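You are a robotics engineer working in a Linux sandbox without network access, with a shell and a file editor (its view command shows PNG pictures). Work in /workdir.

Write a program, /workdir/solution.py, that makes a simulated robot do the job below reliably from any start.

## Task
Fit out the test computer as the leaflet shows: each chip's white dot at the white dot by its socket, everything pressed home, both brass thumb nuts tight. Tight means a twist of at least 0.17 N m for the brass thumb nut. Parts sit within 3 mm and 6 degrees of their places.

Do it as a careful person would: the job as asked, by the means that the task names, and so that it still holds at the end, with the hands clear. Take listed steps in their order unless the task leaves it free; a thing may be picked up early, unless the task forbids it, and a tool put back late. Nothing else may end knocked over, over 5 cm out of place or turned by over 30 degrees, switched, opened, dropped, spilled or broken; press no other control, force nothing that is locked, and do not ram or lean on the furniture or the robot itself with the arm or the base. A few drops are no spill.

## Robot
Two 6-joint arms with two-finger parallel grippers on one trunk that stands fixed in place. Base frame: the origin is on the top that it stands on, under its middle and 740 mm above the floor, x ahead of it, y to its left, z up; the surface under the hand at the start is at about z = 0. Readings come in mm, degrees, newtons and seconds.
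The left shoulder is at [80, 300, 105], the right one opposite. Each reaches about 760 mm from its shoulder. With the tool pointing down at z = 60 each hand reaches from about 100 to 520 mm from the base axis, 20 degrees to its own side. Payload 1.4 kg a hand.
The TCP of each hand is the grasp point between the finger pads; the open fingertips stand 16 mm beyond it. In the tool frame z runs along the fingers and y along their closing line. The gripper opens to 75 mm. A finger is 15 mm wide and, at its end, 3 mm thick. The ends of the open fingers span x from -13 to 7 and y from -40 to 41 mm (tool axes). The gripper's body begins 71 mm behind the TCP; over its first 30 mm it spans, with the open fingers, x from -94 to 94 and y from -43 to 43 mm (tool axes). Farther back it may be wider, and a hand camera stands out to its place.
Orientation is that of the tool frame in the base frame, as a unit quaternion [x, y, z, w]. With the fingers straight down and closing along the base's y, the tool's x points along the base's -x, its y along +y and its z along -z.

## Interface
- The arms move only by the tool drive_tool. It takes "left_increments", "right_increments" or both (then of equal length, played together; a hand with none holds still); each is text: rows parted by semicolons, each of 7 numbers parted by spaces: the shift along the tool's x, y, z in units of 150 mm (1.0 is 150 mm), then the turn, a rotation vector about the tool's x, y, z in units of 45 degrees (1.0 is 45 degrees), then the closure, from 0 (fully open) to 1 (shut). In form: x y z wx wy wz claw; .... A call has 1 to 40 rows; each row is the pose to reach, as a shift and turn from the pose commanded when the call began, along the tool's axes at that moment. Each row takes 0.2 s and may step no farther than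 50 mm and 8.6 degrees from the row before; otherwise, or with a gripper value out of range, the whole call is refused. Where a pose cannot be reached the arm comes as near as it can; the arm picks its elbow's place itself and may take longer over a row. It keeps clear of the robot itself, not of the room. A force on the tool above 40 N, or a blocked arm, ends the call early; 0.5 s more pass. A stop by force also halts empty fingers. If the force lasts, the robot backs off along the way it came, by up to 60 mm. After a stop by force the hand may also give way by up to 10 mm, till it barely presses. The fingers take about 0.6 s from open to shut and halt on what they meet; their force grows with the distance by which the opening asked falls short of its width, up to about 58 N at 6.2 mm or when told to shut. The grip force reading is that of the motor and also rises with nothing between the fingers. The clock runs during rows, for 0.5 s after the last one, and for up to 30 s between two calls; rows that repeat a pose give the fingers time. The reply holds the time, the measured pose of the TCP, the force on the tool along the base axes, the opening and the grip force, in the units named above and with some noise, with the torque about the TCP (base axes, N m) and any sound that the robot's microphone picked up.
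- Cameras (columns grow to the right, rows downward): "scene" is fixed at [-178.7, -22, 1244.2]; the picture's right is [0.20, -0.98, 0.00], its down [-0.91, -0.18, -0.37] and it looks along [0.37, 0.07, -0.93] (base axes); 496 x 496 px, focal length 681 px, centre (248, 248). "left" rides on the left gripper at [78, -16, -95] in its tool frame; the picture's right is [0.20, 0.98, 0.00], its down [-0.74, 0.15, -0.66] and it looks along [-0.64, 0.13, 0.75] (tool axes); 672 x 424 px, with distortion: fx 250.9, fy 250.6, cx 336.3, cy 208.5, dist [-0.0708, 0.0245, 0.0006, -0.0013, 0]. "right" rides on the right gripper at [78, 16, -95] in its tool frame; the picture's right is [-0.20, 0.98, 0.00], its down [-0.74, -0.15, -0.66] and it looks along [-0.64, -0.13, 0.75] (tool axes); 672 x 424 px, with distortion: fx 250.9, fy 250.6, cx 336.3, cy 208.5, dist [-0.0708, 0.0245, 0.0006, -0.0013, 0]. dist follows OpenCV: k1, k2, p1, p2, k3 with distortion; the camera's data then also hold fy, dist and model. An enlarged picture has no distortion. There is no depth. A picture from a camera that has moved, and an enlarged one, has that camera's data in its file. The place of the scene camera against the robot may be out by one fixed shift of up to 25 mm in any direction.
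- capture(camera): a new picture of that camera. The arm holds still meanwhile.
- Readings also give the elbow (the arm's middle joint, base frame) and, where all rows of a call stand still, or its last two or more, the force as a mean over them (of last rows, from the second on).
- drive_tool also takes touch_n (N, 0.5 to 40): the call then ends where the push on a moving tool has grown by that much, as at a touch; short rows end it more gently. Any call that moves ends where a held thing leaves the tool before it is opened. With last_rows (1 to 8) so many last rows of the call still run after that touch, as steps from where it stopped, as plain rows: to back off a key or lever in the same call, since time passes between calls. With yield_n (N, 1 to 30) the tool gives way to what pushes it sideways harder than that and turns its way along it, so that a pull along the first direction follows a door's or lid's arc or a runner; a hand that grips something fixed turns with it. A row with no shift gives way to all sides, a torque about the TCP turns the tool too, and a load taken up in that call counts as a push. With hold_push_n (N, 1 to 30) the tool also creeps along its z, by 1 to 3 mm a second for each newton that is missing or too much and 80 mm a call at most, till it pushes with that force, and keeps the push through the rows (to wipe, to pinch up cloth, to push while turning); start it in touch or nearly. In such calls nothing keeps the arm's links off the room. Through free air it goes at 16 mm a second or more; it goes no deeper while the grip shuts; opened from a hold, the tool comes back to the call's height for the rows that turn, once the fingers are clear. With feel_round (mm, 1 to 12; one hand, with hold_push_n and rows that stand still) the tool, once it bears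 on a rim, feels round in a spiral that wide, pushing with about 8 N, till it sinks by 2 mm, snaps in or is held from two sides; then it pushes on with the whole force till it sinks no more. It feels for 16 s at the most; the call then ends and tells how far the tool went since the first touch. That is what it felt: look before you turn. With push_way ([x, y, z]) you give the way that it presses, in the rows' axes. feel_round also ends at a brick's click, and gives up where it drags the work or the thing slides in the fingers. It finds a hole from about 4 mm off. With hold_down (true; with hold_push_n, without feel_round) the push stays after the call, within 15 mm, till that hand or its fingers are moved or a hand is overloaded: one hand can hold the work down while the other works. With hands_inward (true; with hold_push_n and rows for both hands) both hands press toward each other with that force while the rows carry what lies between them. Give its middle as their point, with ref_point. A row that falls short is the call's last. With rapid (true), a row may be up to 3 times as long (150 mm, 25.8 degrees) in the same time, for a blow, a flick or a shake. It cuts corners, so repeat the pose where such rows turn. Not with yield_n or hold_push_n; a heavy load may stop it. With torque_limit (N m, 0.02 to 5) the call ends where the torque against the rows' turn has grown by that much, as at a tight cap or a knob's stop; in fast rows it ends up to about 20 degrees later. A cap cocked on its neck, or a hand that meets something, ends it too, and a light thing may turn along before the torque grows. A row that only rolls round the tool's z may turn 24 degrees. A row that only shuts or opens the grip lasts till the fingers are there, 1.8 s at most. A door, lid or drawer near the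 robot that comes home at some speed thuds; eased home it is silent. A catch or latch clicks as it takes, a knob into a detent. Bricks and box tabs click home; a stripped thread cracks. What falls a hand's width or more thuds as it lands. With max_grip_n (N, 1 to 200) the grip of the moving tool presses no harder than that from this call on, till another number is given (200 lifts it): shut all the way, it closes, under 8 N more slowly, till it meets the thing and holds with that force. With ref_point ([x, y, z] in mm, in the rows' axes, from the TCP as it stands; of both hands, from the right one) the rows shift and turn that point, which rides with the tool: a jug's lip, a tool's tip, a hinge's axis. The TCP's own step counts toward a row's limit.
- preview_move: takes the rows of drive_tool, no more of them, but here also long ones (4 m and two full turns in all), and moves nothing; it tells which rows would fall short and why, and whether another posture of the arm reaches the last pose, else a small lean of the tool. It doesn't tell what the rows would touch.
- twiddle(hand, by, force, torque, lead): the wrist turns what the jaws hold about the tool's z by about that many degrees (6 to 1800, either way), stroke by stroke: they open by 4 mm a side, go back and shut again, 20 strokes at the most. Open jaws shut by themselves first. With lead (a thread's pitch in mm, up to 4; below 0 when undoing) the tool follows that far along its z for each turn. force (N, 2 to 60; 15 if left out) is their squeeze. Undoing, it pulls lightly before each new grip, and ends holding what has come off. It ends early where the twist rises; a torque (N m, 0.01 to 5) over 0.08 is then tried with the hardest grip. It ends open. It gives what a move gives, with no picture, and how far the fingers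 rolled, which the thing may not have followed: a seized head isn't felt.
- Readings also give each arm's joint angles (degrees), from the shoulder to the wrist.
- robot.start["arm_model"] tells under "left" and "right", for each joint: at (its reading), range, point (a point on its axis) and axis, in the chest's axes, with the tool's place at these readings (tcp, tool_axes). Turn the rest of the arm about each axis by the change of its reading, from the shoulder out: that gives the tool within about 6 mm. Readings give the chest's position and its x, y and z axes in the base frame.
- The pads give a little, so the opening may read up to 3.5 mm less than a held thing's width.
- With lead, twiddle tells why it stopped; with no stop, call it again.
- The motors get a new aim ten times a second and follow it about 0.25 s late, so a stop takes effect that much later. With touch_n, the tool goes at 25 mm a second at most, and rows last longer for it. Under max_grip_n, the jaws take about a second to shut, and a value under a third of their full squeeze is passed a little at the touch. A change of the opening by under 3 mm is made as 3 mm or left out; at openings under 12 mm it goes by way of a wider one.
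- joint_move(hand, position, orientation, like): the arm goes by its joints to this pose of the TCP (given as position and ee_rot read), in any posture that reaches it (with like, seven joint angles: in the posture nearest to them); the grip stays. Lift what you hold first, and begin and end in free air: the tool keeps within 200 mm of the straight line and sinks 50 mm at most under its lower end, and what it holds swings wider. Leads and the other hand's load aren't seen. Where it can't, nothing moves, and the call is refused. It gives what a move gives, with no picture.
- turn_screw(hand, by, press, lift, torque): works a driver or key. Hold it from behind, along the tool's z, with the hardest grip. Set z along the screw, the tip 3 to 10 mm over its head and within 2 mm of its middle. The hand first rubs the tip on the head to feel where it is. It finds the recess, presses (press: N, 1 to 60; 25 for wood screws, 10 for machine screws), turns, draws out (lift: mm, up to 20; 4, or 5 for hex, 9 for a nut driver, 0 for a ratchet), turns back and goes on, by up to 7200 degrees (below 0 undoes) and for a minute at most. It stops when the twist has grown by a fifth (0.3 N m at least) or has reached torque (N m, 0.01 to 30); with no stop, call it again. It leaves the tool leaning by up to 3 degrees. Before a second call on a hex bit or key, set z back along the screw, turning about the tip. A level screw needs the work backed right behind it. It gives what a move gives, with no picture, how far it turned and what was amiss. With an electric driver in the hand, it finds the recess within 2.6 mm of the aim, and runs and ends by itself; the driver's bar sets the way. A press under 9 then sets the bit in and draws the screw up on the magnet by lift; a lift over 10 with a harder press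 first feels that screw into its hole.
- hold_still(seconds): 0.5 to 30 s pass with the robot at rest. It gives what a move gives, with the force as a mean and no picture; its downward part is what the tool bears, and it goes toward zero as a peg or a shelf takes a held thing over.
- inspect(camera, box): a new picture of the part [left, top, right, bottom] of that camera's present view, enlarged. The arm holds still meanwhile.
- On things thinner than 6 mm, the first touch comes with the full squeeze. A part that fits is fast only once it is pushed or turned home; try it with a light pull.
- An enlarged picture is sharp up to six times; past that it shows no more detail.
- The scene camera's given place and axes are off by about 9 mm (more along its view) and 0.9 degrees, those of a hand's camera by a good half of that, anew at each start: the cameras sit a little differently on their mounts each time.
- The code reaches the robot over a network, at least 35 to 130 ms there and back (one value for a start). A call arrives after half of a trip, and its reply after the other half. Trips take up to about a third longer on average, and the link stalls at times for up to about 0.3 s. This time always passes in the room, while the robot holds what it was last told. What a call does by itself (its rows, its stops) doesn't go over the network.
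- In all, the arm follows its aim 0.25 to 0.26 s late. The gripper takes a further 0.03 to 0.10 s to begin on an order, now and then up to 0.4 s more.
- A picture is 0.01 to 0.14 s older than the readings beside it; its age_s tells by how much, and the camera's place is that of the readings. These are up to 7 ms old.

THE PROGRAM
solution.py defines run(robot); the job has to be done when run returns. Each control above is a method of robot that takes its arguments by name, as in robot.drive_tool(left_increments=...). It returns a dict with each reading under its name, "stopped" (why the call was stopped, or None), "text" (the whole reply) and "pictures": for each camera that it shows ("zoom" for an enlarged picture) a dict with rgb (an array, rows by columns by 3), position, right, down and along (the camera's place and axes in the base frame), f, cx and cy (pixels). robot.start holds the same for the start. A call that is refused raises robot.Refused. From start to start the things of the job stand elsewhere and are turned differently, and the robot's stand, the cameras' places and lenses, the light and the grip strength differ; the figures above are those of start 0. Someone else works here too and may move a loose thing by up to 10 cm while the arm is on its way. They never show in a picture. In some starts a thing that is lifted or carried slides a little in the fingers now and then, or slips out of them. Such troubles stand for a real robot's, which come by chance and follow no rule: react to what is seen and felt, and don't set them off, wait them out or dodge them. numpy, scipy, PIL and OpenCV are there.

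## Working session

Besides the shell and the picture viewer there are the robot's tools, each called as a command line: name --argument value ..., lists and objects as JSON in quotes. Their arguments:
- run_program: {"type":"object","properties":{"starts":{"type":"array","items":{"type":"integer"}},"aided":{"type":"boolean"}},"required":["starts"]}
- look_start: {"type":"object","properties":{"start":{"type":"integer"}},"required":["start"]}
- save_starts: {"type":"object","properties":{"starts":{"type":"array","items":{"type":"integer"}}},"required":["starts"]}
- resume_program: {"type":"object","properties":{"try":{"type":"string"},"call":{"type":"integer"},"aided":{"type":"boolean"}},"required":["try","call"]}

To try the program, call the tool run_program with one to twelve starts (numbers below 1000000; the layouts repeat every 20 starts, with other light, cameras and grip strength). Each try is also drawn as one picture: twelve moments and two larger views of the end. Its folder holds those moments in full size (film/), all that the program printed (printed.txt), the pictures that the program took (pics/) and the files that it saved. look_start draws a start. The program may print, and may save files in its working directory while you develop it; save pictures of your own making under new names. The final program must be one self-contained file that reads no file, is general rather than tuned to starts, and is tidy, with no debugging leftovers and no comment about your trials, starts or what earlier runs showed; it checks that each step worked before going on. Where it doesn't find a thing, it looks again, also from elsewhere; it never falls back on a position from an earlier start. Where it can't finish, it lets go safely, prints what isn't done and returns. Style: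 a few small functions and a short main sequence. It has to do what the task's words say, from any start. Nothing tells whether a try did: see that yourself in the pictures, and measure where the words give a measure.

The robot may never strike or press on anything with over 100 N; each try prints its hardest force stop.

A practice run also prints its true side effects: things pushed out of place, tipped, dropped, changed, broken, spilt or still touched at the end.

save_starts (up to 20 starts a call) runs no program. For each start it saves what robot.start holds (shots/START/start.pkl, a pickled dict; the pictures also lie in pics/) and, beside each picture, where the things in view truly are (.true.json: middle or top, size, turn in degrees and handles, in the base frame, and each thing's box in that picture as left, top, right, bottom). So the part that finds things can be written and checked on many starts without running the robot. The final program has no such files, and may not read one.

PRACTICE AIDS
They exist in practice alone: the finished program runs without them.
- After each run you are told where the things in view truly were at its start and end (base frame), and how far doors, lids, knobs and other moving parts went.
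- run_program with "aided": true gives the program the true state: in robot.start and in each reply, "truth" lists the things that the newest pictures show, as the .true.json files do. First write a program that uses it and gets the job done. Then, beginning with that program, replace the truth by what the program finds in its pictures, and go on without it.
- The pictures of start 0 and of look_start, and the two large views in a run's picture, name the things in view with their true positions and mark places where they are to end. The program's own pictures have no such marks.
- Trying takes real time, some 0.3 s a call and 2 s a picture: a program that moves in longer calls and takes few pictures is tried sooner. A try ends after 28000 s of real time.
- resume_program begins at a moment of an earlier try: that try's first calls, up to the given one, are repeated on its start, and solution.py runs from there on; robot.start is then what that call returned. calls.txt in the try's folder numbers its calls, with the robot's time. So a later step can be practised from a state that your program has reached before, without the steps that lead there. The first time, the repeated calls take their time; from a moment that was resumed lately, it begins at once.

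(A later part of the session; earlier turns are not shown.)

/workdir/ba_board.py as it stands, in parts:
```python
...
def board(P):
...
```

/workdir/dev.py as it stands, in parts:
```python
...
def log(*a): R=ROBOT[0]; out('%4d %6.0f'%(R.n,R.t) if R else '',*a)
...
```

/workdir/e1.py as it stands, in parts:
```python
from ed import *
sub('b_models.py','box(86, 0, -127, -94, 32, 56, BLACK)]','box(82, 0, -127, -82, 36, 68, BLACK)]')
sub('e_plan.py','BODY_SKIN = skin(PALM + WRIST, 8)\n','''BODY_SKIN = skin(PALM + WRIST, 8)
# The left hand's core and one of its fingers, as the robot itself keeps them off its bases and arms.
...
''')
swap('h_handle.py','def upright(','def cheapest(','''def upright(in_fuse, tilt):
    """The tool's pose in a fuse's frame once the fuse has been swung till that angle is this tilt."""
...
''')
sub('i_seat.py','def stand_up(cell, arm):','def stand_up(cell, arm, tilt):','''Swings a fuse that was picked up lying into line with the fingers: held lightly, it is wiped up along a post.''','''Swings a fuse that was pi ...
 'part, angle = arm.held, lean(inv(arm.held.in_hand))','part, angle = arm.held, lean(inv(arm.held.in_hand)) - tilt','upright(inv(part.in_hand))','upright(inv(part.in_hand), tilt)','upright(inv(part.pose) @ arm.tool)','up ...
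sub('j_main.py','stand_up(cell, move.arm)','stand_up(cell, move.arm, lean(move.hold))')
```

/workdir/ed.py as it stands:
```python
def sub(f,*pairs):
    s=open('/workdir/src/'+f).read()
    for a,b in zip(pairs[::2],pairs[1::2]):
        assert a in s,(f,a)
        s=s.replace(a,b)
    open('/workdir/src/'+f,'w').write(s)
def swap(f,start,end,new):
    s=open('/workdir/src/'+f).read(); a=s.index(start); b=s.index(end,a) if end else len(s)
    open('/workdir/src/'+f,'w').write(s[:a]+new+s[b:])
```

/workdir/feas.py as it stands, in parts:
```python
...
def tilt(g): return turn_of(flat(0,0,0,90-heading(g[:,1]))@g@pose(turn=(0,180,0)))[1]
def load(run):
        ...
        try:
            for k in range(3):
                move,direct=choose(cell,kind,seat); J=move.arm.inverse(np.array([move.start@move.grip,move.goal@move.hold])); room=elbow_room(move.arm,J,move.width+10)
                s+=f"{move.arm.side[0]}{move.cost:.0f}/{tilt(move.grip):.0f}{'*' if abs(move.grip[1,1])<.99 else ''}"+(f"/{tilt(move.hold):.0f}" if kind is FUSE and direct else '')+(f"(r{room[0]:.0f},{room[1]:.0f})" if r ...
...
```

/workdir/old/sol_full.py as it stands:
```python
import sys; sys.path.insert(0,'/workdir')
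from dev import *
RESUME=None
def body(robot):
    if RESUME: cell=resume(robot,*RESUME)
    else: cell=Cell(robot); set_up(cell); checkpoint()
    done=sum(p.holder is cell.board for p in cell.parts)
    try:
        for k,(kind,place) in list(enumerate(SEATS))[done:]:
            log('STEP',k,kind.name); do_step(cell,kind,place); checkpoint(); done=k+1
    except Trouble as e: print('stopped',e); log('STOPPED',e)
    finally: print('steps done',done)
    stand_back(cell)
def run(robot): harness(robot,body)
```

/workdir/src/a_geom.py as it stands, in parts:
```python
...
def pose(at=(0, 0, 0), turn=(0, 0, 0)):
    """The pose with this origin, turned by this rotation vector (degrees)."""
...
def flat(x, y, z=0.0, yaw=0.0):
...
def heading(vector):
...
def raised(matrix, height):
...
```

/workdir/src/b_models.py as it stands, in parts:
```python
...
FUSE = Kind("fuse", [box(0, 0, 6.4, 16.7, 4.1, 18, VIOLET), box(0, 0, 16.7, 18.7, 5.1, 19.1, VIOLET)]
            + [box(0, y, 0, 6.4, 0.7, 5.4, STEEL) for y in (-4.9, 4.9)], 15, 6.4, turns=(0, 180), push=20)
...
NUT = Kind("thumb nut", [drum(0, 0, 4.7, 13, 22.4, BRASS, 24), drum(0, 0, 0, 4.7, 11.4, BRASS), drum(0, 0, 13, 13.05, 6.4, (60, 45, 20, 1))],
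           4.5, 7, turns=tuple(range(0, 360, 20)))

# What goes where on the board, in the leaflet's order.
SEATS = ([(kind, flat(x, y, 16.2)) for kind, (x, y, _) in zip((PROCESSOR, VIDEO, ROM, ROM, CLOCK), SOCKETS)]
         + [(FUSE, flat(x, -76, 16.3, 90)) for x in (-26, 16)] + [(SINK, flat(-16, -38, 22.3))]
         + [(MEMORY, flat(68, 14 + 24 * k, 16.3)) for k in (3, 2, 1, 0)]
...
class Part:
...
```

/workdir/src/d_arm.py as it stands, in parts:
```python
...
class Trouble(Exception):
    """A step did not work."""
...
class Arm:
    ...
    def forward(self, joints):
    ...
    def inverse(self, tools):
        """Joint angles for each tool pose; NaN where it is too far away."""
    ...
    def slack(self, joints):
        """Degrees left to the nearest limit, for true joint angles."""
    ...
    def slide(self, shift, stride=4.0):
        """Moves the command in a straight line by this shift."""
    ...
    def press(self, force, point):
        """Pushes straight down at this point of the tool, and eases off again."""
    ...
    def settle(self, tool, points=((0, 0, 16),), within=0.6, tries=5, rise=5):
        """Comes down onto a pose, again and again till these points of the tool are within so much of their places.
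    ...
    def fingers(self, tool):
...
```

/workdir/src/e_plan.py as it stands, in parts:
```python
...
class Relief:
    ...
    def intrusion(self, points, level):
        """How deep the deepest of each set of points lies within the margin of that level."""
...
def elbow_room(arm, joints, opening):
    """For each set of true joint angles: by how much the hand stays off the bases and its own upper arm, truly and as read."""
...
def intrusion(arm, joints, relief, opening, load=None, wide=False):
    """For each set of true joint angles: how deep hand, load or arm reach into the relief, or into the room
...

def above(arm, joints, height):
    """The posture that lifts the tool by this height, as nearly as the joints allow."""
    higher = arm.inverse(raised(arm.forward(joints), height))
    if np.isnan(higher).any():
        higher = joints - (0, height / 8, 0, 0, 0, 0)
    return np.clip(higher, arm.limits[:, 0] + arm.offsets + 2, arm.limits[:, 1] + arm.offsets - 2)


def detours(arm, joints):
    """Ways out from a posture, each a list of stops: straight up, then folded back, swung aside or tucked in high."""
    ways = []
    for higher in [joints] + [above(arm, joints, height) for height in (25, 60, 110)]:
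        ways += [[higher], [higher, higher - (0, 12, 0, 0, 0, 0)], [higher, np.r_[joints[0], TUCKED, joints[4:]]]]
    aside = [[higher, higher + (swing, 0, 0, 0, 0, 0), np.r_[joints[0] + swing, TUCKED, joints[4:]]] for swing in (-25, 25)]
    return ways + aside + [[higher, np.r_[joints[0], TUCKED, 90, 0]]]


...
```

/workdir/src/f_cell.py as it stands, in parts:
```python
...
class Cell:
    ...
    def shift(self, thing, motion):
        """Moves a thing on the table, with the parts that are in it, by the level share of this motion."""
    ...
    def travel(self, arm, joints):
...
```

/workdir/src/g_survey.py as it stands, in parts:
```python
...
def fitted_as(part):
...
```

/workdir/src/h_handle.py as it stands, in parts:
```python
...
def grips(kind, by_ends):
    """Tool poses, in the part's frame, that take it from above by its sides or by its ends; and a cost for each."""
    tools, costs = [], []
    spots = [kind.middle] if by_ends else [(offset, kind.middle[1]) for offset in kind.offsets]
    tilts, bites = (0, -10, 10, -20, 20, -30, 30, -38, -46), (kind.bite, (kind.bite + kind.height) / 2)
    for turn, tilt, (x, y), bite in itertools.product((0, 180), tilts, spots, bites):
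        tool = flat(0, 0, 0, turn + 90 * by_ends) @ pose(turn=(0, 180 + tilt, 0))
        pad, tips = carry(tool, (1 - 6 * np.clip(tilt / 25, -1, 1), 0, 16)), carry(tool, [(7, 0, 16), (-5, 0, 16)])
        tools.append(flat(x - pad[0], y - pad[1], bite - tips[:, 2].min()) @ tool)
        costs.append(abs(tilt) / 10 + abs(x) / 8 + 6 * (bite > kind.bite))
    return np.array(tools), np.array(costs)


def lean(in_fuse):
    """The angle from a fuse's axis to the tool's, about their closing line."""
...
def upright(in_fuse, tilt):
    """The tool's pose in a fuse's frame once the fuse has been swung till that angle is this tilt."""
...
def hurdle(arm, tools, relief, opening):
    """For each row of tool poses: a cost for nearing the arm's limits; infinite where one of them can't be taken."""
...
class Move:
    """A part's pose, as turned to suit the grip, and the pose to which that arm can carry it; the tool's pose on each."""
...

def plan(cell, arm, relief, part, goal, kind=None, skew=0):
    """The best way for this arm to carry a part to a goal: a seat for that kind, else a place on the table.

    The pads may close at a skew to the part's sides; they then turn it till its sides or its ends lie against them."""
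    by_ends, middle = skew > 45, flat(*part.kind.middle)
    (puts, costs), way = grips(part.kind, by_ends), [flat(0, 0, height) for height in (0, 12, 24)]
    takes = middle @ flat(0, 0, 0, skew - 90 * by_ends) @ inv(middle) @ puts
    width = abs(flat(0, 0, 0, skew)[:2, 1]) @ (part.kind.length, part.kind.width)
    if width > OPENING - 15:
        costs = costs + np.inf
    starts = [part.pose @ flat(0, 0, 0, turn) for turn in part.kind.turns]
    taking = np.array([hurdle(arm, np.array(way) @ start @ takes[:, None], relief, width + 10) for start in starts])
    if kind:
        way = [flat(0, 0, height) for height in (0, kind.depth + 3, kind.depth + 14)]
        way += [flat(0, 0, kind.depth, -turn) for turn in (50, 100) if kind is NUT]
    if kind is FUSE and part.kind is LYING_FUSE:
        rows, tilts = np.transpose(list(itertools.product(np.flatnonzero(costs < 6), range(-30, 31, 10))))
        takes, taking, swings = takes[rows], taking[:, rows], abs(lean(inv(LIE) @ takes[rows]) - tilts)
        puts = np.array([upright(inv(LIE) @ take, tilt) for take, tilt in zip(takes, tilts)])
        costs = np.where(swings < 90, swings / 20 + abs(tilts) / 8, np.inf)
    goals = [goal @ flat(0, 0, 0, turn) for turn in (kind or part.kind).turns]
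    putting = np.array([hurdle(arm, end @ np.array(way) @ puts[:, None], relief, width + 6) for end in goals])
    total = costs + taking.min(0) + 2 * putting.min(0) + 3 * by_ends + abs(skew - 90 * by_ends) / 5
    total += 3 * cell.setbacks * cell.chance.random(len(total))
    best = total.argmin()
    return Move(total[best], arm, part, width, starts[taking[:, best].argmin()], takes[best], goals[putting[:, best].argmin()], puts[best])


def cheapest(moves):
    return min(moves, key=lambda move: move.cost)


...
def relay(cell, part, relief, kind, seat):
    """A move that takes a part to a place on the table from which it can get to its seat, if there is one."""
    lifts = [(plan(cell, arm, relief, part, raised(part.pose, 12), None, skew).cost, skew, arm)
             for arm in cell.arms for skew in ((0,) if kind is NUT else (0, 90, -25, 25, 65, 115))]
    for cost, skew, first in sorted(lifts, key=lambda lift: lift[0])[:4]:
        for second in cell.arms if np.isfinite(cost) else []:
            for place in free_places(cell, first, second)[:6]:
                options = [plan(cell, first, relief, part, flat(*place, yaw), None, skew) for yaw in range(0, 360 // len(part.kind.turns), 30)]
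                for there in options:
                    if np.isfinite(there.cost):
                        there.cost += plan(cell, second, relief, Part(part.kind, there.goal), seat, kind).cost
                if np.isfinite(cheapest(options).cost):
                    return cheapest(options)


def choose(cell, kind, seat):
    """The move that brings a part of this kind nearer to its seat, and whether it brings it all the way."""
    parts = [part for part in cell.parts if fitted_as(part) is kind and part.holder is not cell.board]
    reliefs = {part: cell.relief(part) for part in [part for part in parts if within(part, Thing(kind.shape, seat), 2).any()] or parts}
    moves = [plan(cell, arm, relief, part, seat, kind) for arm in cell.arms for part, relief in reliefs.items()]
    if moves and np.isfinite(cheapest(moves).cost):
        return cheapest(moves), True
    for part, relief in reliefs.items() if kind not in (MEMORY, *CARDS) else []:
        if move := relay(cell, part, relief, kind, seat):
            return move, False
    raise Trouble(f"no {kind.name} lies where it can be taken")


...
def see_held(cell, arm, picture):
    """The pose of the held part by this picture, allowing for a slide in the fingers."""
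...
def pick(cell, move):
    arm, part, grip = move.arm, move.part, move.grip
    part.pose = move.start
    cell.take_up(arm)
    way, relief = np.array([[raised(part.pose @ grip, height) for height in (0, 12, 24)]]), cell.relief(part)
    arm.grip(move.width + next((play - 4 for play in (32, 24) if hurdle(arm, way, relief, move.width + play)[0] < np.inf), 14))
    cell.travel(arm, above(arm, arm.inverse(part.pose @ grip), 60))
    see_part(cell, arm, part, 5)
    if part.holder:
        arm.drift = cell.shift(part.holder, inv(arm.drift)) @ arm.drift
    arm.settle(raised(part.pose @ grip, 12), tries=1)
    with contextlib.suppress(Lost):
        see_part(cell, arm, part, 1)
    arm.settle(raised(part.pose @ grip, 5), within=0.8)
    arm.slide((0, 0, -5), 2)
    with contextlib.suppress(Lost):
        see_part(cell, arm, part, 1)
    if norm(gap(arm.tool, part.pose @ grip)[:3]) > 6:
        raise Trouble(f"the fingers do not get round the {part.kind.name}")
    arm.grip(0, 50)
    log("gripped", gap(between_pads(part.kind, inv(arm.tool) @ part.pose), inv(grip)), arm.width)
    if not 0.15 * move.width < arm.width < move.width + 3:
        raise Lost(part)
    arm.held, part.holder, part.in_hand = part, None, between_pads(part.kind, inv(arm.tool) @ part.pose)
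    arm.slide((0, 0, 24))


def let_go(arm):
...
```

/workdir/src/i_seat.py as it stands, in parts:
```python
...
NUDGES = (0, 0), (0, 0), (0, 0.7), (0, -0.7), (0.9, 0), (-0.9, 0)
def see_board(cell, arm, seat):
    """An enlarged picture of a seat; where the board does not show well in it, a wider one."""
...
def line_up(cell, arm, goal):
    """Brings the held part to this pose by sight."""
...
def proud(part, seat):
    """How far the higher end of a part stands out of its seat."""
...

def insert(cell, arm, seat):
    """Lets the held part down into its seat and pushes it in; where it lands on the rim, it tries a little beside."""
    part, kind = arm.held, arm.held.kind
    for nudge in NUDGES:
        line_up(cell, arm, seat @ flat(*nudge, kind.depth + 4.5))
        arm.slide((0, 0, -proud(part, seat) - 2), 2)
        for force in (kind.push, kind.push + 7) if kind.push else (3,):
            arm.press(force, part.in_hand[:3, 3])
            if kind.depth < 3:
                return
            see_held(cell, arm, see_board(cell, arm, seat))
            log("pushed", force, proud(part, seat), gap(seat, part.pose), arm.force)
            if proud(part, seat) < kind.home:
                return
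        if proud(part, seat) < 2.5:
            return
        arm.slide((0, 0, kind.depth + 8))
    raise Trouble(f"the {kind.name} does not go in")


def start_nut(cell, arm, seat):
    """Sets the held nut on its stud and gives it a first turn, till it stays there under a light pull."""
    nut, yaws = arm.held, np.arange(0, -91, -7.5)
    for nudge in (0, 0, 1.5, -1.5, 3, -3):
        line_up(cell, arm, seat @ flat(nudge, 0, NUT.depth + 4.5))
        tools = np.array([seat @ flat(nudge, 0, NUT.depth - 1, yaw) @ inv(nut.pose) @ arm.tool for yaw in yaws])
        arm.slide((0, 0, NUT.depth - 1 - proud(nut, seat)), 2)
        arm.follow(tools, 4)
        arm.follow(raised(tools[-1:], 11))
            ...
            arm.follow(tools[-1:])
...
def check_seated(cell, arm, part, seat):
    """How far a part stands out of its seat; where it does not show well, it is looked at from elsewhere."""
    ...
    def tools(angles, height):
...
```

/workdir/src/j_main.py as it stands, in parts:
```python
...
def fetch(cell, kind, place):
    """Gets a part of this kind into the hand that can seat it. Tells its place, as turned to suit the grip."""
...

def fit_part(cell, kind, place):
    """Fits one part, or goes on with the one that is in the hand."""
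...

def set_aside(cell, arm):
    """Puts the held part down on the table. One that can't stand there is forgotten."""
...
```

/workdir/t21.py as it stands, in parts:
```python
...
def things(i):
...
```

```bash
cd /workdir; cat > t43.py <<'E'
from feas import *
from t21 import things
# re-solve with extra foot translations, compare to truth
for run in sorted(glob.glob('runs/041_start*'))+sorted(glob.glob('runs/044_start*')):
    cell=load(run); T=things(int(run.split('start')[1])); feet=[a.foot for a in cell.arms]
    def misses(values,free):
        rows=[values[:24]/np.tile([2]*6+[4]*3+[.5]*3,2),values[27:]/free]
        for arm,own in zip(cell.arms,values[:24].reshape(2,12)): arm.offsets,arm.camera_error=own[:6],pose(own[6:9],own[9:])
        B=flat(*values[24:26],0,values[26])
        for arm,joints,given,seen,weight,of_board in cell.sightings:
            read,true=arm.forward(np.array([joints,joints+arm.offsets])); k=3*(arm.side=='right')
            expected=inv(pose(values[27+k:30+k])@true@inv(read)@given@arm.camera_error)@B if of_board else inv(arm.mount)
            rows.append(weight@gap(np.eye(4),expected@seen))
        return np.concatenate(rows)
    now=[np.r_[arm.offsets,gap(np.eye(4),arm.camera_error)] for arm in cell.arms]; B0=cell.board.pose
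    start=np.r_[now[0],now[1],B0[:2,3],heading(B0[:,0]),np.zeros(6)]
    r0=least_squares(misses,start,args=(.01,),loss='soft_l1',f_scale=2,max_nfev=10); r=least_squares(misses,start,args=(15,),loss='soft_l1',f_scale=2,max_nfev=15)
    print(run[5:],'%.0f -> %.0f'%(r0.cost,r.cost),'L',r0.x[:6].round(1),r.x[:6].round(1),'feet',r.x[27:].round(0))
E
python t43.py
```

```text
041_start10 47 -> 46 L [ 1.5 -0.1 -0.5 -1.   1.6  0.9] [ 0.8 -0.1 -0.7 -0.9  1.6  0.9] feet [-3. -1. -1.  3.  1. -3.]
041_start11 62 -> 60 L [-2.1 -0.   0.3  2.6  1.1 -0.1] [-0.9 -0.   0.7  2.3  1.1 -0.2] feet [ 6. -0.  2. -6.  0.  3.]
041_start13 70 -> 70 L [ 0.1  0.5 -0.6  0.4 -1.1  5.6] [-0.3  0.6 -0.4  0.2 -1.1  5.6] feet [-2.  0.  1.  2. -0.  1.]
041_start15 52 -> 45 L [-1.4  0.2 -0.3  1.2 -1.1  2.6] [-0.5  0.2 -1.8  2.7 -1.1  2.7] feet [ 3.  1. -7. -3. -1. -3.]
041_start16 91 -> 78 L [ 1.5  0.5 -0.6 -2.5  2.7 -1.6] [ 0.3  0.5  1.  -4.   2.7 -1.7] feet [-5. -2.  7.  5.  2.  5.]
041_start17 78 -> 73 L [ 0.7 -0.1 -0.   0.9  2.8 -0.4] [ 0.2 -0.1 -0.   1.   2.8 -0.7] feet [-0. -2. -0.  0.  2.  2.]
041_start19 71 -> 65 L [-2.   0.2 -0.8 -0.4 -1.2  0.4] [-1.2  0.2 -2.1  1.  -1.2  0.4] feet [ 4.  0. -6. -4. -0.  3.]
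041_start2 73 -> 65 L [-1.2 -0.1 -0.2 -1.9 -2.1  0.8] [-0.8 -0.1  0.8 -2.8 -2.1  0.6] feet [ 4. -1.  4. -4.  1.  4.]
041_start3 56 -> 50 L [-0.2  0.1 -0.2  1.1  1.1 -0. ] [ 0.1  0.  -1.3  2.2  1.1  0. ] feet [ 2. -2. -5. -2.  2. -3.]
041_start4 48 -> 45 L [ 0.2  0.5 -0.6  1.1  0.2  2.5] [-0.1  0.5 -0.1  0.7  0.2  2.4] feet [-1. -1.  2.  1.  1.  2.]
041_start5 92 -> 84 L [ 1.9  0.3 -0.9 -2.9  0.9  1.2] [ 0.3  0.4  0.1 -3.9  0.9  1.3] feet [-9.  1.  5.  9. -1.  3.]
041_start9 78 -> 75 L [ 3.5  0.1 -0.6 -3.2  1.7 -1. ] [ 1.   0.1 -0.1 -3.7  1.7 -1. ] feet [-13.  -0.   3.  13.   0.   0.]
044_start1 49 -> 44 L [-0.3 -0.1  0.2  1.7  0.9 -1.1] [ 0.  -0.1 -0.9  2.7  0.8 -1. ] feet [ 1.  1. -5. -1. -1.  1.]
044_start13 74 -> 74 L [ 0.1  0.7 -0.7  0.4 -1.1  5.7] [-0.4  0.7 -0.5  0.2 -1.1  5.7] feet [-2. -0.  1.  2.  0. -1.]
044_start14 57 -> 55 L [ 1.2 -0.3 -0.  -0.1  1.4  1.2] [ 0.5 -0.3 -0.5  0.3  1.4  1.2] feet [-4. -0. -2.  4.  0. -0.]
044_start17 82 -> 79 L [ 0.6 -0.1 -0.   0.9  2.8 -0.4] [ 0.3 -0.1  0.   0.9  2.8 -0.6] feet [-0. -1.  0.  0.  1.  3.]
044_start2 71 -> 63 L [-1.5 -0.2 -0.1 -1.9 -2.2  0.7] [-0.9 -0.2  0.8 -2.8 -2.2  0.5] feet [ 5. -1.  4. -5.  1.  5.]
044_start5 92 -> 85 L [ 1.9  0.2 -0.7 -3.   0.9  1.1] [ 0.2  0.3  0.2 -4.   0.9  1.3] feet [-9.  1.  5.  9. -1.  1.]
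```

```bash
cd /workdir; python - <<'E'
import pickle,numpy as np
for s in (0,5,8,9,11,16):
    d=pickle.load(open(f'shots/{s}/start.pkl','rb')); m=d['arm_model']
    print(s,d.get('chest position'),d.get('chest axes'),m['left']['point'][0],m['right']['point'][0],d['left_position'],d['right_position'],d['left_joint angles'])
E
```

```text
0 [-0.0, 0.1, 105.0] [[1.0, 0.0, 0.0], [0.0, 1.0, 0.0], [0.0, 0.0, 1.0]] [60.0, 300.0, -40.9] [60.0, -300.0, -40.9] [396.3, 296.7, 117.1] [396.5, -296.5, 121.9] [0.4, 25.2, 0.0, 75.7, 80.1, 89.8, 0.4]
5 [0.0, 0.2, 105.1] [[1.0, 0.0, 0.0], [0.0, 1.0, 0.0], [0.0, 0.0, 1.0]] [60.0, 300.0, -40.9] [60.0, -300.0, -40.9] [393.4, 296.6, 119.7] [397.4, -296.8, 122.1] [0.4, 25.1, 0.0, 75.3, 81.0, 89.8, 0.4]
8 [0.2, 0.3, 104.8] [[1.0, 0.0, 0.0], [0.0, 1.0, 0.0], [0.0, 0.0, 1.0]] [60.0, 300.0, -40.9] [60.0, -300.0, -40.9] [160.6, 541.3, 118.8] [397.0, -297.0, 123.0] [-58.8, 1.5, 0.0, 104.5, 73.4, 90.4, -58.6]
9 [-0.0, -0.1, 104.8] [[1.0, 0.0, 0.0], [0.0, 1.0, 0.0], [0.0, 0.0, 1.0]] [60.0, 300.0, -40.9] [60.0, -300.0, -40.9] [393.8, 296.7, 111.7] [397.9, -296.8, 124.6] [0.4, 24.9, 0.0, 77.4, 79.1, 89.7, 0.4]
11 [-0.1, 0.0, 105.1] [[1.0, 0.0, 0.0], [0.0, 1.0, 0.0], [0.0, 0.0, 1.0]] [60.0, 300.0, -40.9] [60.0, -300.0, -40.9] [399.1, 296.9, 116.1] [394.6, -296.5, 123.0] [0.4, 25.3, 0.0, 75.6, 79.6, 89.8, 0.4]
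16 [0.1, -0.1, 105.1] [[1.0, 0.0, 0.0], [0.0, 1.0, 0.0], [0.0, 0.0, 1.0]] [60.0, 300.0, -40.9] [60.0, -300.0, -40.9] [394.5, 297.2, 117.5] [396.7, -296.4, 122.1] [0.4, 25.2, 0.0, 75.7, 80.5, 89.8, 0.4]
```

```bash
cd /workdir; cat > t44.py <<'E'
from feas import *
def why(cell,part,skews=(0,90,-25,25,65,115),top=4):
    relief=cell.relief(part); L=[]
    for arm in cell.arms:
      for skew in skews:
        by_ends,middle=skew>45,flat(*part.kind.middle); puts,costs=grips(part.kind,by_ends)
        takes=middle@flat(0,0,0,skew-90*by_ends)@inv(middle)@puts; width=abs(flat(0,0,0,skew)[:2,1])@(part.kind.length,part.kind.width)
        if width>62: continue
        for take,c in zip(takes,costs):
            T=np.array([part.pose@flat(0,0,h)@take for h in (0,12,24)]); J=arm.inverse(T); sl=arm.slack(J).min()
            if sl<-20: continue
            i=intrusion(arm,J,relief,width+10).max(); r=elbow_room(arm,J,width+10).min()
            L.append((max(2-sl,0)*2+max(i,0),arm.side,skew,int(round(tilt(take))),c>5.5,round(sl,1),round(i,1),round(r,1),J[0].round(0)))
    for l in sorted(L,key=lambda l:l[0])[:top]: print('    ',*l[1:])
if __name__=='__main__':
  for run,kind in (('041_start10',LYING_FUSE),('041_start11',LYING_FUSE),('041_start15',SINK),('041_start9',LYING_FUSE),('040_start0',LYING_FUSE)):
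    cell=load('runs/'+run); print(run,cell.arms[0].limits.tolist())
    for p in cell.parts:
        if p.kind is kind: print('  ',gap(np.eye(4),p.pose)); why(cell,p)
E
python t44.py
```

```text
041_start10 [[-148.0, 173.0], [-88.0, 118.0], [2.0, 175.0], [-88.0, 88.0], [2.0, 178.0], [-118.0, 118.0]]
   [236.34 503.86  -5.33  10.2    8.8  -75.63]
     left 25 10 True 39.4 6.1 112.5 [-60.   1. 131.  42.  87.  69.]
     left 25 -10 True 26.5 6.1 112.5 [-39.  -3. 135.  41.  90. -91.]
     left 25 -20 True 19.2 6.5 112.3 [-46.  -3. 133.  44.  79. -98.]
     left 25 20 True 36.9 6.5 112.9 [-65.   6. 128.  44.  78.  63.]
   [139.22 686.42  -0.16   0.08  -0.33  46.65]
     left 0 -38 False 53.4 0.0 157.9 [-85.  12. 121.  15.  67. -32.]
     left 0 -38 True 53.7 0.0 158.0 [-85.  12. 121.  15.  67. -32.]
     left 90 -38 True 45.7 0.0 227.8 [-68.  22. 106.  36. 125.  63.]
     left 90 30 False 11.5 0.0 202.4 [ -60.   24.  111.   36.  119. -106.]
041_start11 [[-148.0, 173.0], [-88.0, 118.0], [2.0, 175.0], [-88.0, 88.0], [2.0, 178.0], [-118.0, 118.0]]
   [ 125.69  237.52   -0.05   -0.19   -0.42 -179.78]
     left -25 30 True 18.1 3.5 16.1 [ 33.   8. 136.  66.  85.   7.]
     left -25 30 False 18.8 6.0 15.2 [ 33.   8. 136.  66.  85.   7.]
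     left 25 10 True 22.2 9.3 -8.3 [ 11. -24. 151.  62.  84.  36.]
     left 25 10 False 22.8 9.4 -8.4 [ 11. -24. 151.  61.  84.  36.]
   [-48.75 406.32  -0.02  -0.33  -0.44  40.13]
     left 65 10 False 26.1 0.0 2.7 [-124.   -1.  134.   57.   93.  -19.]
     left 65 10 True 26.1 0.0 2.7 [-124.   -2.  134.   57.   93.  -19.]
     left 90 30 True 14.8 0.4 0.6 [-132.   20.  120.   71.   90.   -1.]
     left 90 30 False 15.3 0.4 0.6 [-132.   21.  120.   70.   90.   -1.]
041_start15 [[-148.0, 173.0], [-88.0, 118.0], [2.0, 175.0], [-88.0, 88.0], [2.0, 178.0], [-118.0, 118.0]]
   [132.42 336.45   0.18  -0.25   0.91 -87.14]
     left -25 30 True 15.9 4.2 12.2 [-52.   5. 137.  67.  83.  14.]
     left 0 30 True 16.9 4.4 4.7 [-68.  -0. 142.  66.  79.  22.]
     left -25 30 True 16.0 9.0 8.3 [-51.   3. 140.  67.  83.  15.]
     left -25 30 False 17.2 9.2 12.2 [-52.   6. 138.  66.  83.  14.]
041_start9 [[-148.0, 173.0], [-88.0, 118.0], [2.0, 175.0], [-88.0, 88.0], [2.0, 178.0], [-118.0, 118.0]]
   [154.51 313.79  -0.29   0.76  -0.09 173.76]
     left 25 30 True 11.9 0.0 11.4 [-15.  10. 134.  67.  88.   3.]
     left 25 30 False 12.5 0.1 10.3 [-15.  10. 134.  66.  88.   3.]
     left 0 30 False 12.6 5.4 -4.4 [ -0.  10. 134.  66.  93.  -5.]
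     left 0 30 True 12.0 5.5 -4.5 [ -0.  10. 134.  67.  93.  -5.]
   [367.23 161.12  -2.94   2.46  -5.03  18.14]
     left 65 10 True 20.3 0.5 202.4 [ 13.  14. 115.  46.  84.  96.]
     left 65 20 True 25.2 0.7 202.4 [  8.  15. 117.  43.  74.  91.]
     left 65 -20 True 35.1 0.9 208.9 [ 24.  14. 112.  45.  76. -73.]
     left 65 -38 True 37.0 0.9 205.8 [ 14.  13. 116.  42.  56. -82.]
040_start0 [[-148.0, 173.0], [-88.0, 118.0], [2.0, 175.0], [-88.0, 88.0], [2.0, 178.0], [-118.0, 118.0]]
   [143.22 272.48  -0.11  -0.06  -0.64 -87.  ]
     left 65 30 True 14.7 0.0 1.1 [ 22.   8. 135.  66.  90.   0.]
     left 65 30 False 15.3 1.2 -0.1 [ 22.   8. 136.  66.  90.   0.]
     left 90 30 True 15.1 3.5 18.2 [  8.   7. 137.  66.  84.   9.]
     left 90 30 False 15.8 5.9 17.2 [  8.   7. 137.  65.  84.   9.]
   [372.14 182.05  -0.18   0.22   0.25 -74.84]
     left 0 0 False 26.7 0.0 174.6 [ 27.  24. 101.  55.  90. -48.]
     left 0 0 True 26.2 0.0 174.1 [ 27.  24. 100.  56.  90. -48.]
     left 0 -10 False 33.7 0.0 178.8 [ 23.  18. 108.  48.  82. -52.]
     left 0 -10 True 33.2 0.0 178.8 [ 23.  18. 107.  49.  82. -52.]
```

```bash
cd /workdir; cat > e2.py <<'E'
from ed import *
sub('h_handle.py','(0, -10, 10, -20, 20, -30, 30, -38, -46)','(0, -10, 10, 15, -20, 20, 25, -30, 30, -38, -46)',
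 'for arm in cell.arms for skew in ((0,) if kind is NUT else (0, 90, -25, 25, 65, 115))]','for arm in cell.arms for skew in ((0,) if kind is NUT else (0, -15, 15, -30, 30, 90, 75, 105, 60, 120))]',
 '''    moves = [plan(cell, arm, relief, part, seat, kind) for arm in cell.arms for part, relief in reliefs.items()]
''','''    moves = [plan(cell, arm, relief, part, seat, kind, 90 * (part.kind is FUSE)) for arm in cell.arms for part, relief in reliefs.items()]
''','< np.inf), 14))','< np.inf), 10))',
'''    if part.holder:
        arm.drift = cell.shift(part.holder, inv(arm.drift)) @ arm.drift
''','''    arm.drift = cell.shift(part.holder or part, inv(arm.drift)) @ arm.drift
''')
swap('i_seat.py','def insert(','def start_nut(','''def insert(cell, arm, seat, forces, home):
    """Lets the held part down into its seat and pushes it in with one force after another, till it stands out by less
    than home. Where it lands on the rim, it tries a little beside."""
    part, kind = arm.held, arm.held.kind
    for nudge in NUDGES:
        line_up(cell, arm, seat @ flat(*nudge, kind.depth + 4.5))
        arm.slide((0, 0, -proud(part, seat) - 2), 2)
        for force in forces:
            arm.press(force, part.in_hand[:3, 3])
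            if kind.depth < 3:
                return
            see_held(cell, arm, see_board(cell, arm, seat))
            log("pushed", force, proud(part, seat), gap(seat, part.pose), arm.force)
            if proud(part, seat) < home:
                return
        if proud(part, seat) < 2.5:
            return
        arm.slide((0, 0, kind.depth + 8))
    raise Trouble(f"the {kind.name} does not go in")


''')
swap('j_main.py','def fit_part(','def set_aside(','''def bring(cell, kind, place):
    """Holds a part of this kind over its place: the one that is in the hand, if any. Tells the arm, the part and its seat."""
    if not cell.active.held:
        cell.bound_for = fetch(cell, kind, place)
    arm, part, seat = cell.active, cell.active.held, cell.board.pose @ cell.bound_for
    cell.travel(arm, arm.inverse(raised(seat, kind.depth + 14) @ inv(part.in_hand)))
    return arm, part, seat


def needs_regrip(cell, place):
    """Whether there is no room at this place for a hand that holds a fuse by its sides, and none stands ready to be taken by its faces."""
    seat, relief = cell.board.pose @ place, cell.relief()
    room = min(plan(cell, arm, relief, Part(FUSE, raised(seat, 20)), seat, FUSE).cost for arm in cell.arms)
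    return room == np.inf and not any(part.kind is FUSE for part in cell.parts)


def lodge_fuse(cell):
    """Stands a fuse loosely in the second holder, where it can be taken by its faces."""
    arm, fuse, seat = bring(cell, FUSE, FUSE_PLACES[1])
    insert(cell, arm, seat, (2,), FUSE.depth - 1)
    let_go(arm)
    arm.slide((0, 0, 25))
    check_seated(cell, arm, fuse, seat)


def fit_part(cell, kind, place):
    if kind is FUSE and needs_regrip(cell, place):
        lodge_fuse(cell)
    arm, part, seat = bring(cell, kind, place)
    if kind is NUT:
        start_nut(cell, arm, seat)
    else:
        insert(cell, arm, seat, (kind.push, kind.push + 7) if kind.push else (3,), kind.home)
    let_go(arm)
    (screw_on if kind is NUT else press_home)(cell, arm, part, seat)
    part.holder = cell.board


''')
sub('b_models.py','# What goes where on the board','FUSE_PLACES = [flat(x, -76, 16.3, 90) for x in (-26, 16)]\n# What goes where on the board','[(FUSE, flat(x, -76, 16.3, 90)) for x in (-26, 16)]','[(FUSE, place) for place in FUSE_PLACES]')
E
python e2.py; python - <<'E'
s=open('/workdir/feas.py').read()
s=s.replace("""        try:
            for k in range(3):""","""        try:
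            if kind is FUSE and needs_regrip(cell,place):
                move,direct=choose(cell,kind,cell.board.pose@FUSE_PLACES[1]); s+=f'lodge{direct}{move.cost:.0f}>'; move.part.kind=FUSE; move.part.pose=raised(move.goal,3)
            for k in range(3):""")
open('/workdir/feas.py','w').write(s)
E
(M=5 N=8 python feas.py '040_start0' 040_start1 '041_start1[0159]' > f1.txt 2>&1 &) ; M=5 N=8 timeout 560 python feas.py '041_start[93]' 040_start7 > f2.txt 2>&1; sleep 25; cat f1.txt f2.txt
```

```text
040_start0 fus:l5/-38/-10 fus:l16/30*(r6,127)>l3/-38/-0 hea:l1/-0 3s
040_start1 fus:l7/-38/-10(r261,9) fus:l11/-0>l3/-38/-0 hea:l7/-30*>l1/-0 5s
041_start10 fus:l5/-38/-10 fus:FAIL hea:l6/20(r3,113) 1s
041_start11 fus:l21/30*(r1,187)>l8/-20/-20 fus:FAIL hea:l3/-10 3s
041_start15 fus:l6/-38/-10(r240,11) fus:l10/-20*>l3/-38/-0 hea:FAIL 4s
041_start19 fus:lodgeTrue4>l4/-0*/-0 fus:l4/-38/10 hea:l1/-0 1s
040_start7 fus:r4/-30/-0 fus:l11/30/30(r9,147) hea:l1/-0 2s
041_start3 fus:l8/-10/-10(r241,11) fus:l11/20*>l3/-38/-0 hea:l1/-0 4s
041_start9 fus:FAIL fus:FAIL hea:l1/-0 4s
```

```bash
cd /workdir; cat > t45.py <<'E'
from t44 import *
for run,kind in (('041_start11',LYING_FUSE),('041_start15',SINK),('041_start9',LYING_FUSE)):
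    cell=load('runs/'+run); print(run)
    for p in cell.parts:
        if p.kind is kind:
            print('  ',gap(np.eye(4),p.pose)); why(cell,p,(0,-15,15,-30,30,90,75,105,60,120),3); relief=cell.relief(p)
            print('   lifts',[(s,round(plan(cell,cell.arms[0],relief,p,raised(p.pose,12),None,s).cost,1)) for s in (0,-15,15,-30,30,90,75,105,60,120)])
E
python t45.py
```

```text
041_start11
   [ 125.69  237.52   -0.05   -0.19   -0.42 -179.78]
     left 30 25 True 20.9 0.6 0.4 [  0.  -8. 147.  63.  77.  28.]
     left 30 25 False 21.6 2.4 0.5 [  0.  -7. 147.  62.  77.  28.]
     left 30 30 True 20.4 2.7 5.6 [ -2.  -1. 145.  63.  76.  25.]
   lifts [(0, np.float64(inf)), (-15, np.float64(inf)), (15, np.float64(inf)), (-30, np.float64(inf)), (30, np.float64(inf)), (90, np.float64(inf)), (75, np.float64(inf)), (105, np.float64(inf)), (60, np.float64(inf)), (120, np.float64(inf))]
   [-48.75 406.32  -0.02  -0.33  -0.44  40.13]
     left 75 20 False 21.7 0.0 1.6 [-126.   10.  127.   63.   93.  -10.]
     left 75 20 True 21.1 0.0 1.6 [-126.    9.  127.   64.   93.  -10.]
     left 60 0 False 24.5 0.0 1.7 [-126.  -12.  141.   52.   90.  -25.]
   lifts [(0, np.float64(inf)), (-15, np.float64(inf)), (15, np.float64(inf)), (-30, np.float64(inf)), (30, np.float64(inf)), (90, np.float64(24.0)), (75, np.float64(inf)), (105, np.float64(inf)), (60, np.float64(inf)), (120, np.float64(inf))]
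041_start15
   [132.42 336.45   0.18  -0.25   0.91 -87.14]
     left -30 30 True 15.7 0.0 13.6 [-49.   5. 137.  67.  84.  13.]
     left -30 30 False 17.0 2.2 13.6 [-49.   6. 137.  66.  84.  13.]
     left -15 30 True 16.3 4.3 10.3 [-58.   3. 139.  66.  81.  17.]
   lifts [(0, np.float64(inf)), (-15, np.float64(inf)), (15, np.float64(inf)), (-30, np.float64(inf)), (30, np.float64(inf)), (90, np.float64(inf)), (75, np.float64(inf)), (105, np.float64(inf)), (60, np.float64(inf)), (120, np.float64(inf))]
041_start9
   [154.51 313.79  -0.29   0.76  -0.09 173.76]
     left 15 30 True 11.8 0.0 5.8 [ -9.  10. 134.  67.  90.  -0.]
     left 30 30 True 12.0 0.0 14.3 [-18.  10. 134.  67.  87.   5.]
     left 30 30 False 12.6 0.1 13.3 [-18.  10. 134.  66.  87.   5.]
   lifts [(0, np.float64(inf)), (-15, np.float64(inf)), (15, np.float64(inf)), (-30, np.float64(inf)), (30, np.float64(inf)), (90, np.float64(inf)), (75, np.float64(inf)), (105, np.float64(inf)), (60, np.float64(inf)), (120, np.float64(inf))]
   [367.23 161.12  -2.94   2.46  -5.03  18.14]
     left 60 10 True 25.4 0.6 210.0 [ 13.  16. 113.  47.  84.  91.]
     left 60 -10 True 31.3 0.6 214.0 [ 29.  17. 109.  48.  85. -73.]
     left 75 10 True 9.8 0.7 188.2 [ 14.  11. 119.  43.  85. 107.]
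   lifts [(0, np.float64(inf)), (-15, np.float64(inf)), (15, np.float64(inf)), (-30, np.float64(inf)), (30, np.float64(inf)), (90, np.float64(inf)), (75, np.float64(inf)), (105, np.float64(inf)), (60, np.float64(inf)), (120, np.float64(inf))]
```

```bash
cd /workdir; cat > e3.py <<'E'
from ed import *
swap('e_plan.py','def above(','def detours(','''def lifted(arm, tools, height):
    """Tool poses raised by this height; close to the arm's base they also draw away from it, between the fingers."""
    out, along = (tools[..., :3, 3] - (arm.foot.real, arm.foot.imag, 0)) * (1, 1, 0), np.cross(tools[..., :3, 1], (0, 0, 1))
    radius, moved = norm(out, axis=-1), np.array(tools)
    moved[..., :3, 3] += height * (along * ((along * out).sum(-1) / radius * np.clip((150 - radius) / 40, 0, 1))[..., None] + (0, 0, 1))
    return moved


def above(arm, joints, height):
    """The posture that lifts the tool by this height, as nearly as the joints allow."""
    higher = arm.inverse(lifted(arm, arm.forward(joints), height))
    if np.isnan(higher).any():
        higher = joints - (0, height / 8, 0, 0, 0, 0)
    return np.clip(higher, arm.limits[:, 0] + arm.offsets + 2, arm.limits[:, 1] + arm.offsets - 2)


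''')
swap('h_handle.py','def plan(','def cheapest(','''def descent(arm, tools):
    return np.stack([lifted(arm, tools, height) for height in (0, 12, 24)], -3)


def takings(arm, relief, part, skew):
    """Tool poses that take a part with the pads at this skew to its sides, its width between them, and the cost of each
    with the part either way round. The pads turn it till its sides or its ends lie against them."""
    by_ends, middle = skew > 45, flat(*part.kind.middle)
    takes = middle @ flat(0, 0, 0, skew - 90 * by_ends) @ inv(middle) @ grips(part.kind, by_ends)[0]
    width = abs(flat(0, 0, 0, skew)[:2, 1]) @ (part.kind.length, part.kind.width)
    costs = np.array([hurdle(arm, descent(arm, part.pose @ flat(0, 0, 0, turn) @ takes), relief, width + 10) for turn in part.kind.turns])
    return takes, width, costs + (3 * by_ends + abs(skew - 90 * by_ends) / 5 if width < OPENING - 15 else np.inf)


def plan(cell, arm, relief, part, goal, kind=None, skew=0):
    """The best way for this arm to carry a part to a goal: a seat for that kind, else a place on the table."""
    (takes, width, taking), (puts, costs) = takings(arm, relief, part, skew), grips(part.kind, skew > 45)
    way = [flat(0, 0, height) for height in ((0, kind.depth + 3, kind.depth + 14) if kind else (0, 12, 24))]
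    way += [flat(0, 0, kind.depth, -turn) for turn in (50, 100) if kind is NUT]
    if kind is FUSE and part.kind is LYING_FUSE:
        rows, tilts = np.transpose(list(itertools.product(np.flatnonzero(costs < 6), range(-30, 31, 10))))
        takes, taking, swings = takes[rows], taking[:, rows], abs(lean(inv(LIE) @ takes[rows]) - tilts)
        puts = np.array([upright(inv(LIE) @ take, tilt) for take, tilt in zip(takes, tilts)])
        costs = np.where(swings < 90, swings / 20 + abs(tilts) / 8, np.inf)
    goals = [goal @ flat(0, 0, 0, turn) for turn in (kind or part.kind).turns]
    putting = np.array([hurdle(arm, end @ np.array(way) @ puts[:, None], relief, width + 6) for end in goals])
    total = costs + taking.min(0) + 2 * putting.min(0) + 3 * cell.setbacks * cell.chance.random(len(costs))
    best = total.argmin()
    start = part.pose @ flat(0, 0, 0, part.kind.turns[taking[:, best].argmin()])
    return Move(total[best], arm, part, width, start, takes[best], goals[putting[:, best].argmin()], puts[best])


''')
sub('h_handle.py','lifts = [(plan(cell, arm, relief, part, raised(part.pose, 12), None, skew).cost, skew, arm)','lifts = [(takings(arm, relief, part, skew)[2].min(), skew, arm)',
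'way, relief = np.array([[raised(part.pose @ grip, height) for height in (0, 12, 24)]]), cell.relief(part)','way, relief = descent(arm, part.pose @ grip)[None], cell.relief(part)',
'''    arm.settle(raised(part.pose @ grip, 12), tries=1)''','''    way = descent(arm, part.pose @ grip)
    rise = (way[1] - way[0])[:3, 3] / 12
    arm.settle(way[1], tries=1)''',
'''    arm.settle(raised(part.pose @ grip, 5), within=0.8)
    arm.slide((0, 0, -5), 2)''','''    arm.settle(pose(5 * rise) @ part.pose @ grip, within=0.8)
    arm.slide(-5 * rise, 2)''','''inv(arm.tool) @ part.pose)
    arm.slide((0, 0, 24))''','''inv(arm.tool) @ part.pose)
    arm.slide(24 * rise)''')
E
python e3.py; (M=5 N=8 python feas.py '040_start0' 040_start1 '041_start1[0159]' > f1.txt 2>&1 &) ; M=5 N=8 timeout 560 python feas.py '041_start[93]' 040_start7 > f2.txt 2>&1; sleep 15; cat f1.txt f2.txt
```

```text
040_start0 fus:l5/-38/-10 fus:l16/30*(r6,127)>l3/-38/-0 hea:l1/-0 4s
040_start1 fus:l7/-38/-10(r261,9) fus:l11/-0>l3/-38/-0 hea:l7/-30*>l1/-0 5s
041_start10 fus:l5/-38/-10 fus:FAIL hea:l5/20(r3,113) 1s
041_start11 fus:l23/20*(r2,43)>l6/10/-10 fus:l21/30*(r1,187)>l7/-20/-20 hea:l3/-10 4s
041_start15 fus:l6/-38/-10(r240,11) fus:l13/-38*>l6/-0/-0 hea:FAIL 3s
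041_start19 fus:lodgeTrue4>l4/-0*/-0 fus:l4/-38/10 hea:l1/-0 1s
040_start7 fus:r4/-30/-0 fus:l10/30/30(r9,147) hea:l1/-0 3s
041_start3 fus:l8/-10/-10(r241,11) fus:l11/20*>l3/-38/-0 hea:l1/-0 4s
041_start9 fus:l13/30*(r5,133)>l4/30/-10 fus:FAIL hea:l1/-0 4s
```

```bash
cd /workdir; cat > t45.py <<'E'
from t44 import *
cell=load('runs/041_start15'); arm=cell.arms[0]
for seated in (0,1):
  if seated:
    for kind,place in SEATS[:7]:
        p=next(p for p in cell.parts if fitted_as(p) is kind and p.holder is not cell.board); p.kind=kind; p.pose=cell.board.pose@place; p.holder=cell.board
  p=next(p for p in cell.parts if p.kind is SINK); relief=cell.relief(p)
  print('   lifts',[(s,round(takings(arm,relief,p,s)[2].min(),1)) for s in (0,-15,15,-30,30,-40,40,90)])
  why(cell,p,(0,-15,15,-30,30,-40,40,90),5)
print([(p.kind.name,p.pose[:3,3].round()) for p in cell.parts if p.holder is None])
E
python t45.py
```

```text
   lifts [(0, np.float64(inf)), (-15, np.float64(inf)), (15, np.float64(inf)), (-30, np.float64(6.7)), (30, np.float64(inf)), (-40, np.float64(8.8)), (40, np.float64(inf)), (90, np.float64(inf))]
     left -30 30 True 15.7 0.0 13.6 [-49.   5. 137.  67.  84.  13.]
     left -40 30 True 15.3 0.0 12.7 [-43.   7. 136.  68.  86.   9.]
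     left -40 30 False 16.6 2.1 10.6 [-43.   7. 136.  66.  86.   9.]
     left -30 30 False 17.0 2.2 13.6 [-49.   6. 137.  66.  84.  13.]
     left -40 30 True 15.5 4.2 8.2 [-42.   5. 138.  67.  85.  10.]
   lifts [(0, np.float64(inf)), (-15, np.float64(inf)), (15, np.float64(inf)), (-30, np.float64(inf)), (30, np.float64(inf)), (-40, np.float64(inf)), (40, np.float64(inf)), (90, np.float64(inf))]
     left -15 30 True 16.3 4.3 10.3 [-58.   3. 139.  66.  81.  17.]
     left -40 30 True 15.5 4.4 8.2 [-42.   5. 138.  67.  85.  10.]
     left -40 30 True 15.3 4.4 12.7 [-43.   7. 136.  68.  86.   9.]
     left 0 30 True 16.9 4.4 4.7 [-68.  -0. 142.  66.  79.  22.]
     left -30 30 True 15.7 4.6 13.6 [-49.   5. 137.  67.  84.  13.]
[('heat sink', array([132., 336.,   0.])), ('thumb nut', array([413., 164.,  -0.])), ('thumb nut', array([385., 110.,  -0.])), ('clamp bar', array([143., 489.,   0.]))]
```

```bash
cd /workdir; cat > e4.py <<'E'
from ed import *
sub('h_handle.py','(0, -10, 10, 15, -20, 20, 25, -30, 30, -38, -46)','(0, -10, 10, 15, -20, 20, 24, 27, -30, 30, -38, -46)','(0, -15, 15, -30, 30, 90, 75, 105, 60, 120)','(0, -15, 15, -28, 28, -38, 38, 90, 75, 105, 60, 120)')
E
python e4.py; M=5 N=8 python feas.py '041_start1[15]'; cat summ.py; cp old/sol_full.py solution.py
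```

```text
041_start11 fus:l21/30*(r1,187)>l8/-20/-20 fus:FAIL hea:l3/-10 4s
041_start15 fus:l6/-38/-10(r240,11) fus:l13/-38*>l6/-0/-0 hea:FAIL 4s
import sys,glob,re
def num(l): return re.sub(r'(\d\.\d\d)\d+',r'\1',re.sub(r'\s+',' ',l)).replace('[ ','[')
for pat in sys.argv[1:]:
  for run in sorted(glob.glob('/workdir/runs/'+pat)):
    print('==',run.split('/')[-1]); cur=''
    for l in open(run+'/log.txt'):
        w=l.split()
        if len(w)<3: continue
        if w[2]=='STEP':
            if cur: print(cur)
            cur=f'{w[0]} #{w[3]} {w[4][:5]}'
        elif not cur: continue
        elif w[2]=='MOVE': cur+=' %s%s t%.0f'%('L' if ' left ' in l else 'R','' if 'True' in l else '(relay)',float(l.split('tilt')[1].split()[0]))
        elif w[2]=='miss': cur+='.'
        elif w[2]=='pushed': cur+=' p%s=%.1f'%(w[3],float(w[4]))
        elif w[2]=='seen': cur+=' s%.1f(%.2f)'%(float(w[6]),float(w[5]))
        elif w[2]=='SLID': cur+=' SLID'
        elif w[2]=='stood': cur+=' stood%.0f'%float(w[3])
        elif w[2]=='stroke': cur+=' stroke%s..%s'%(w[3],w[4])
        elif w[2]=='tighten': cur+=' T%.2f'%float(w[6])
        elif w[2]=='TROUBLE': cur+=' !!@%s %s'%(w[0],' '.join(w[3:]))
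        elif w[2]=='REPLY': cur+=' <%s@%s>'%(l.split('|')[1].strip()[:30],w[0])
        elif w[2]=='NO': cur+=' NOROUTE@'+w[0]
        elif w[2]=='LOOKOUT': cur+=' look'
    print(cur)
```

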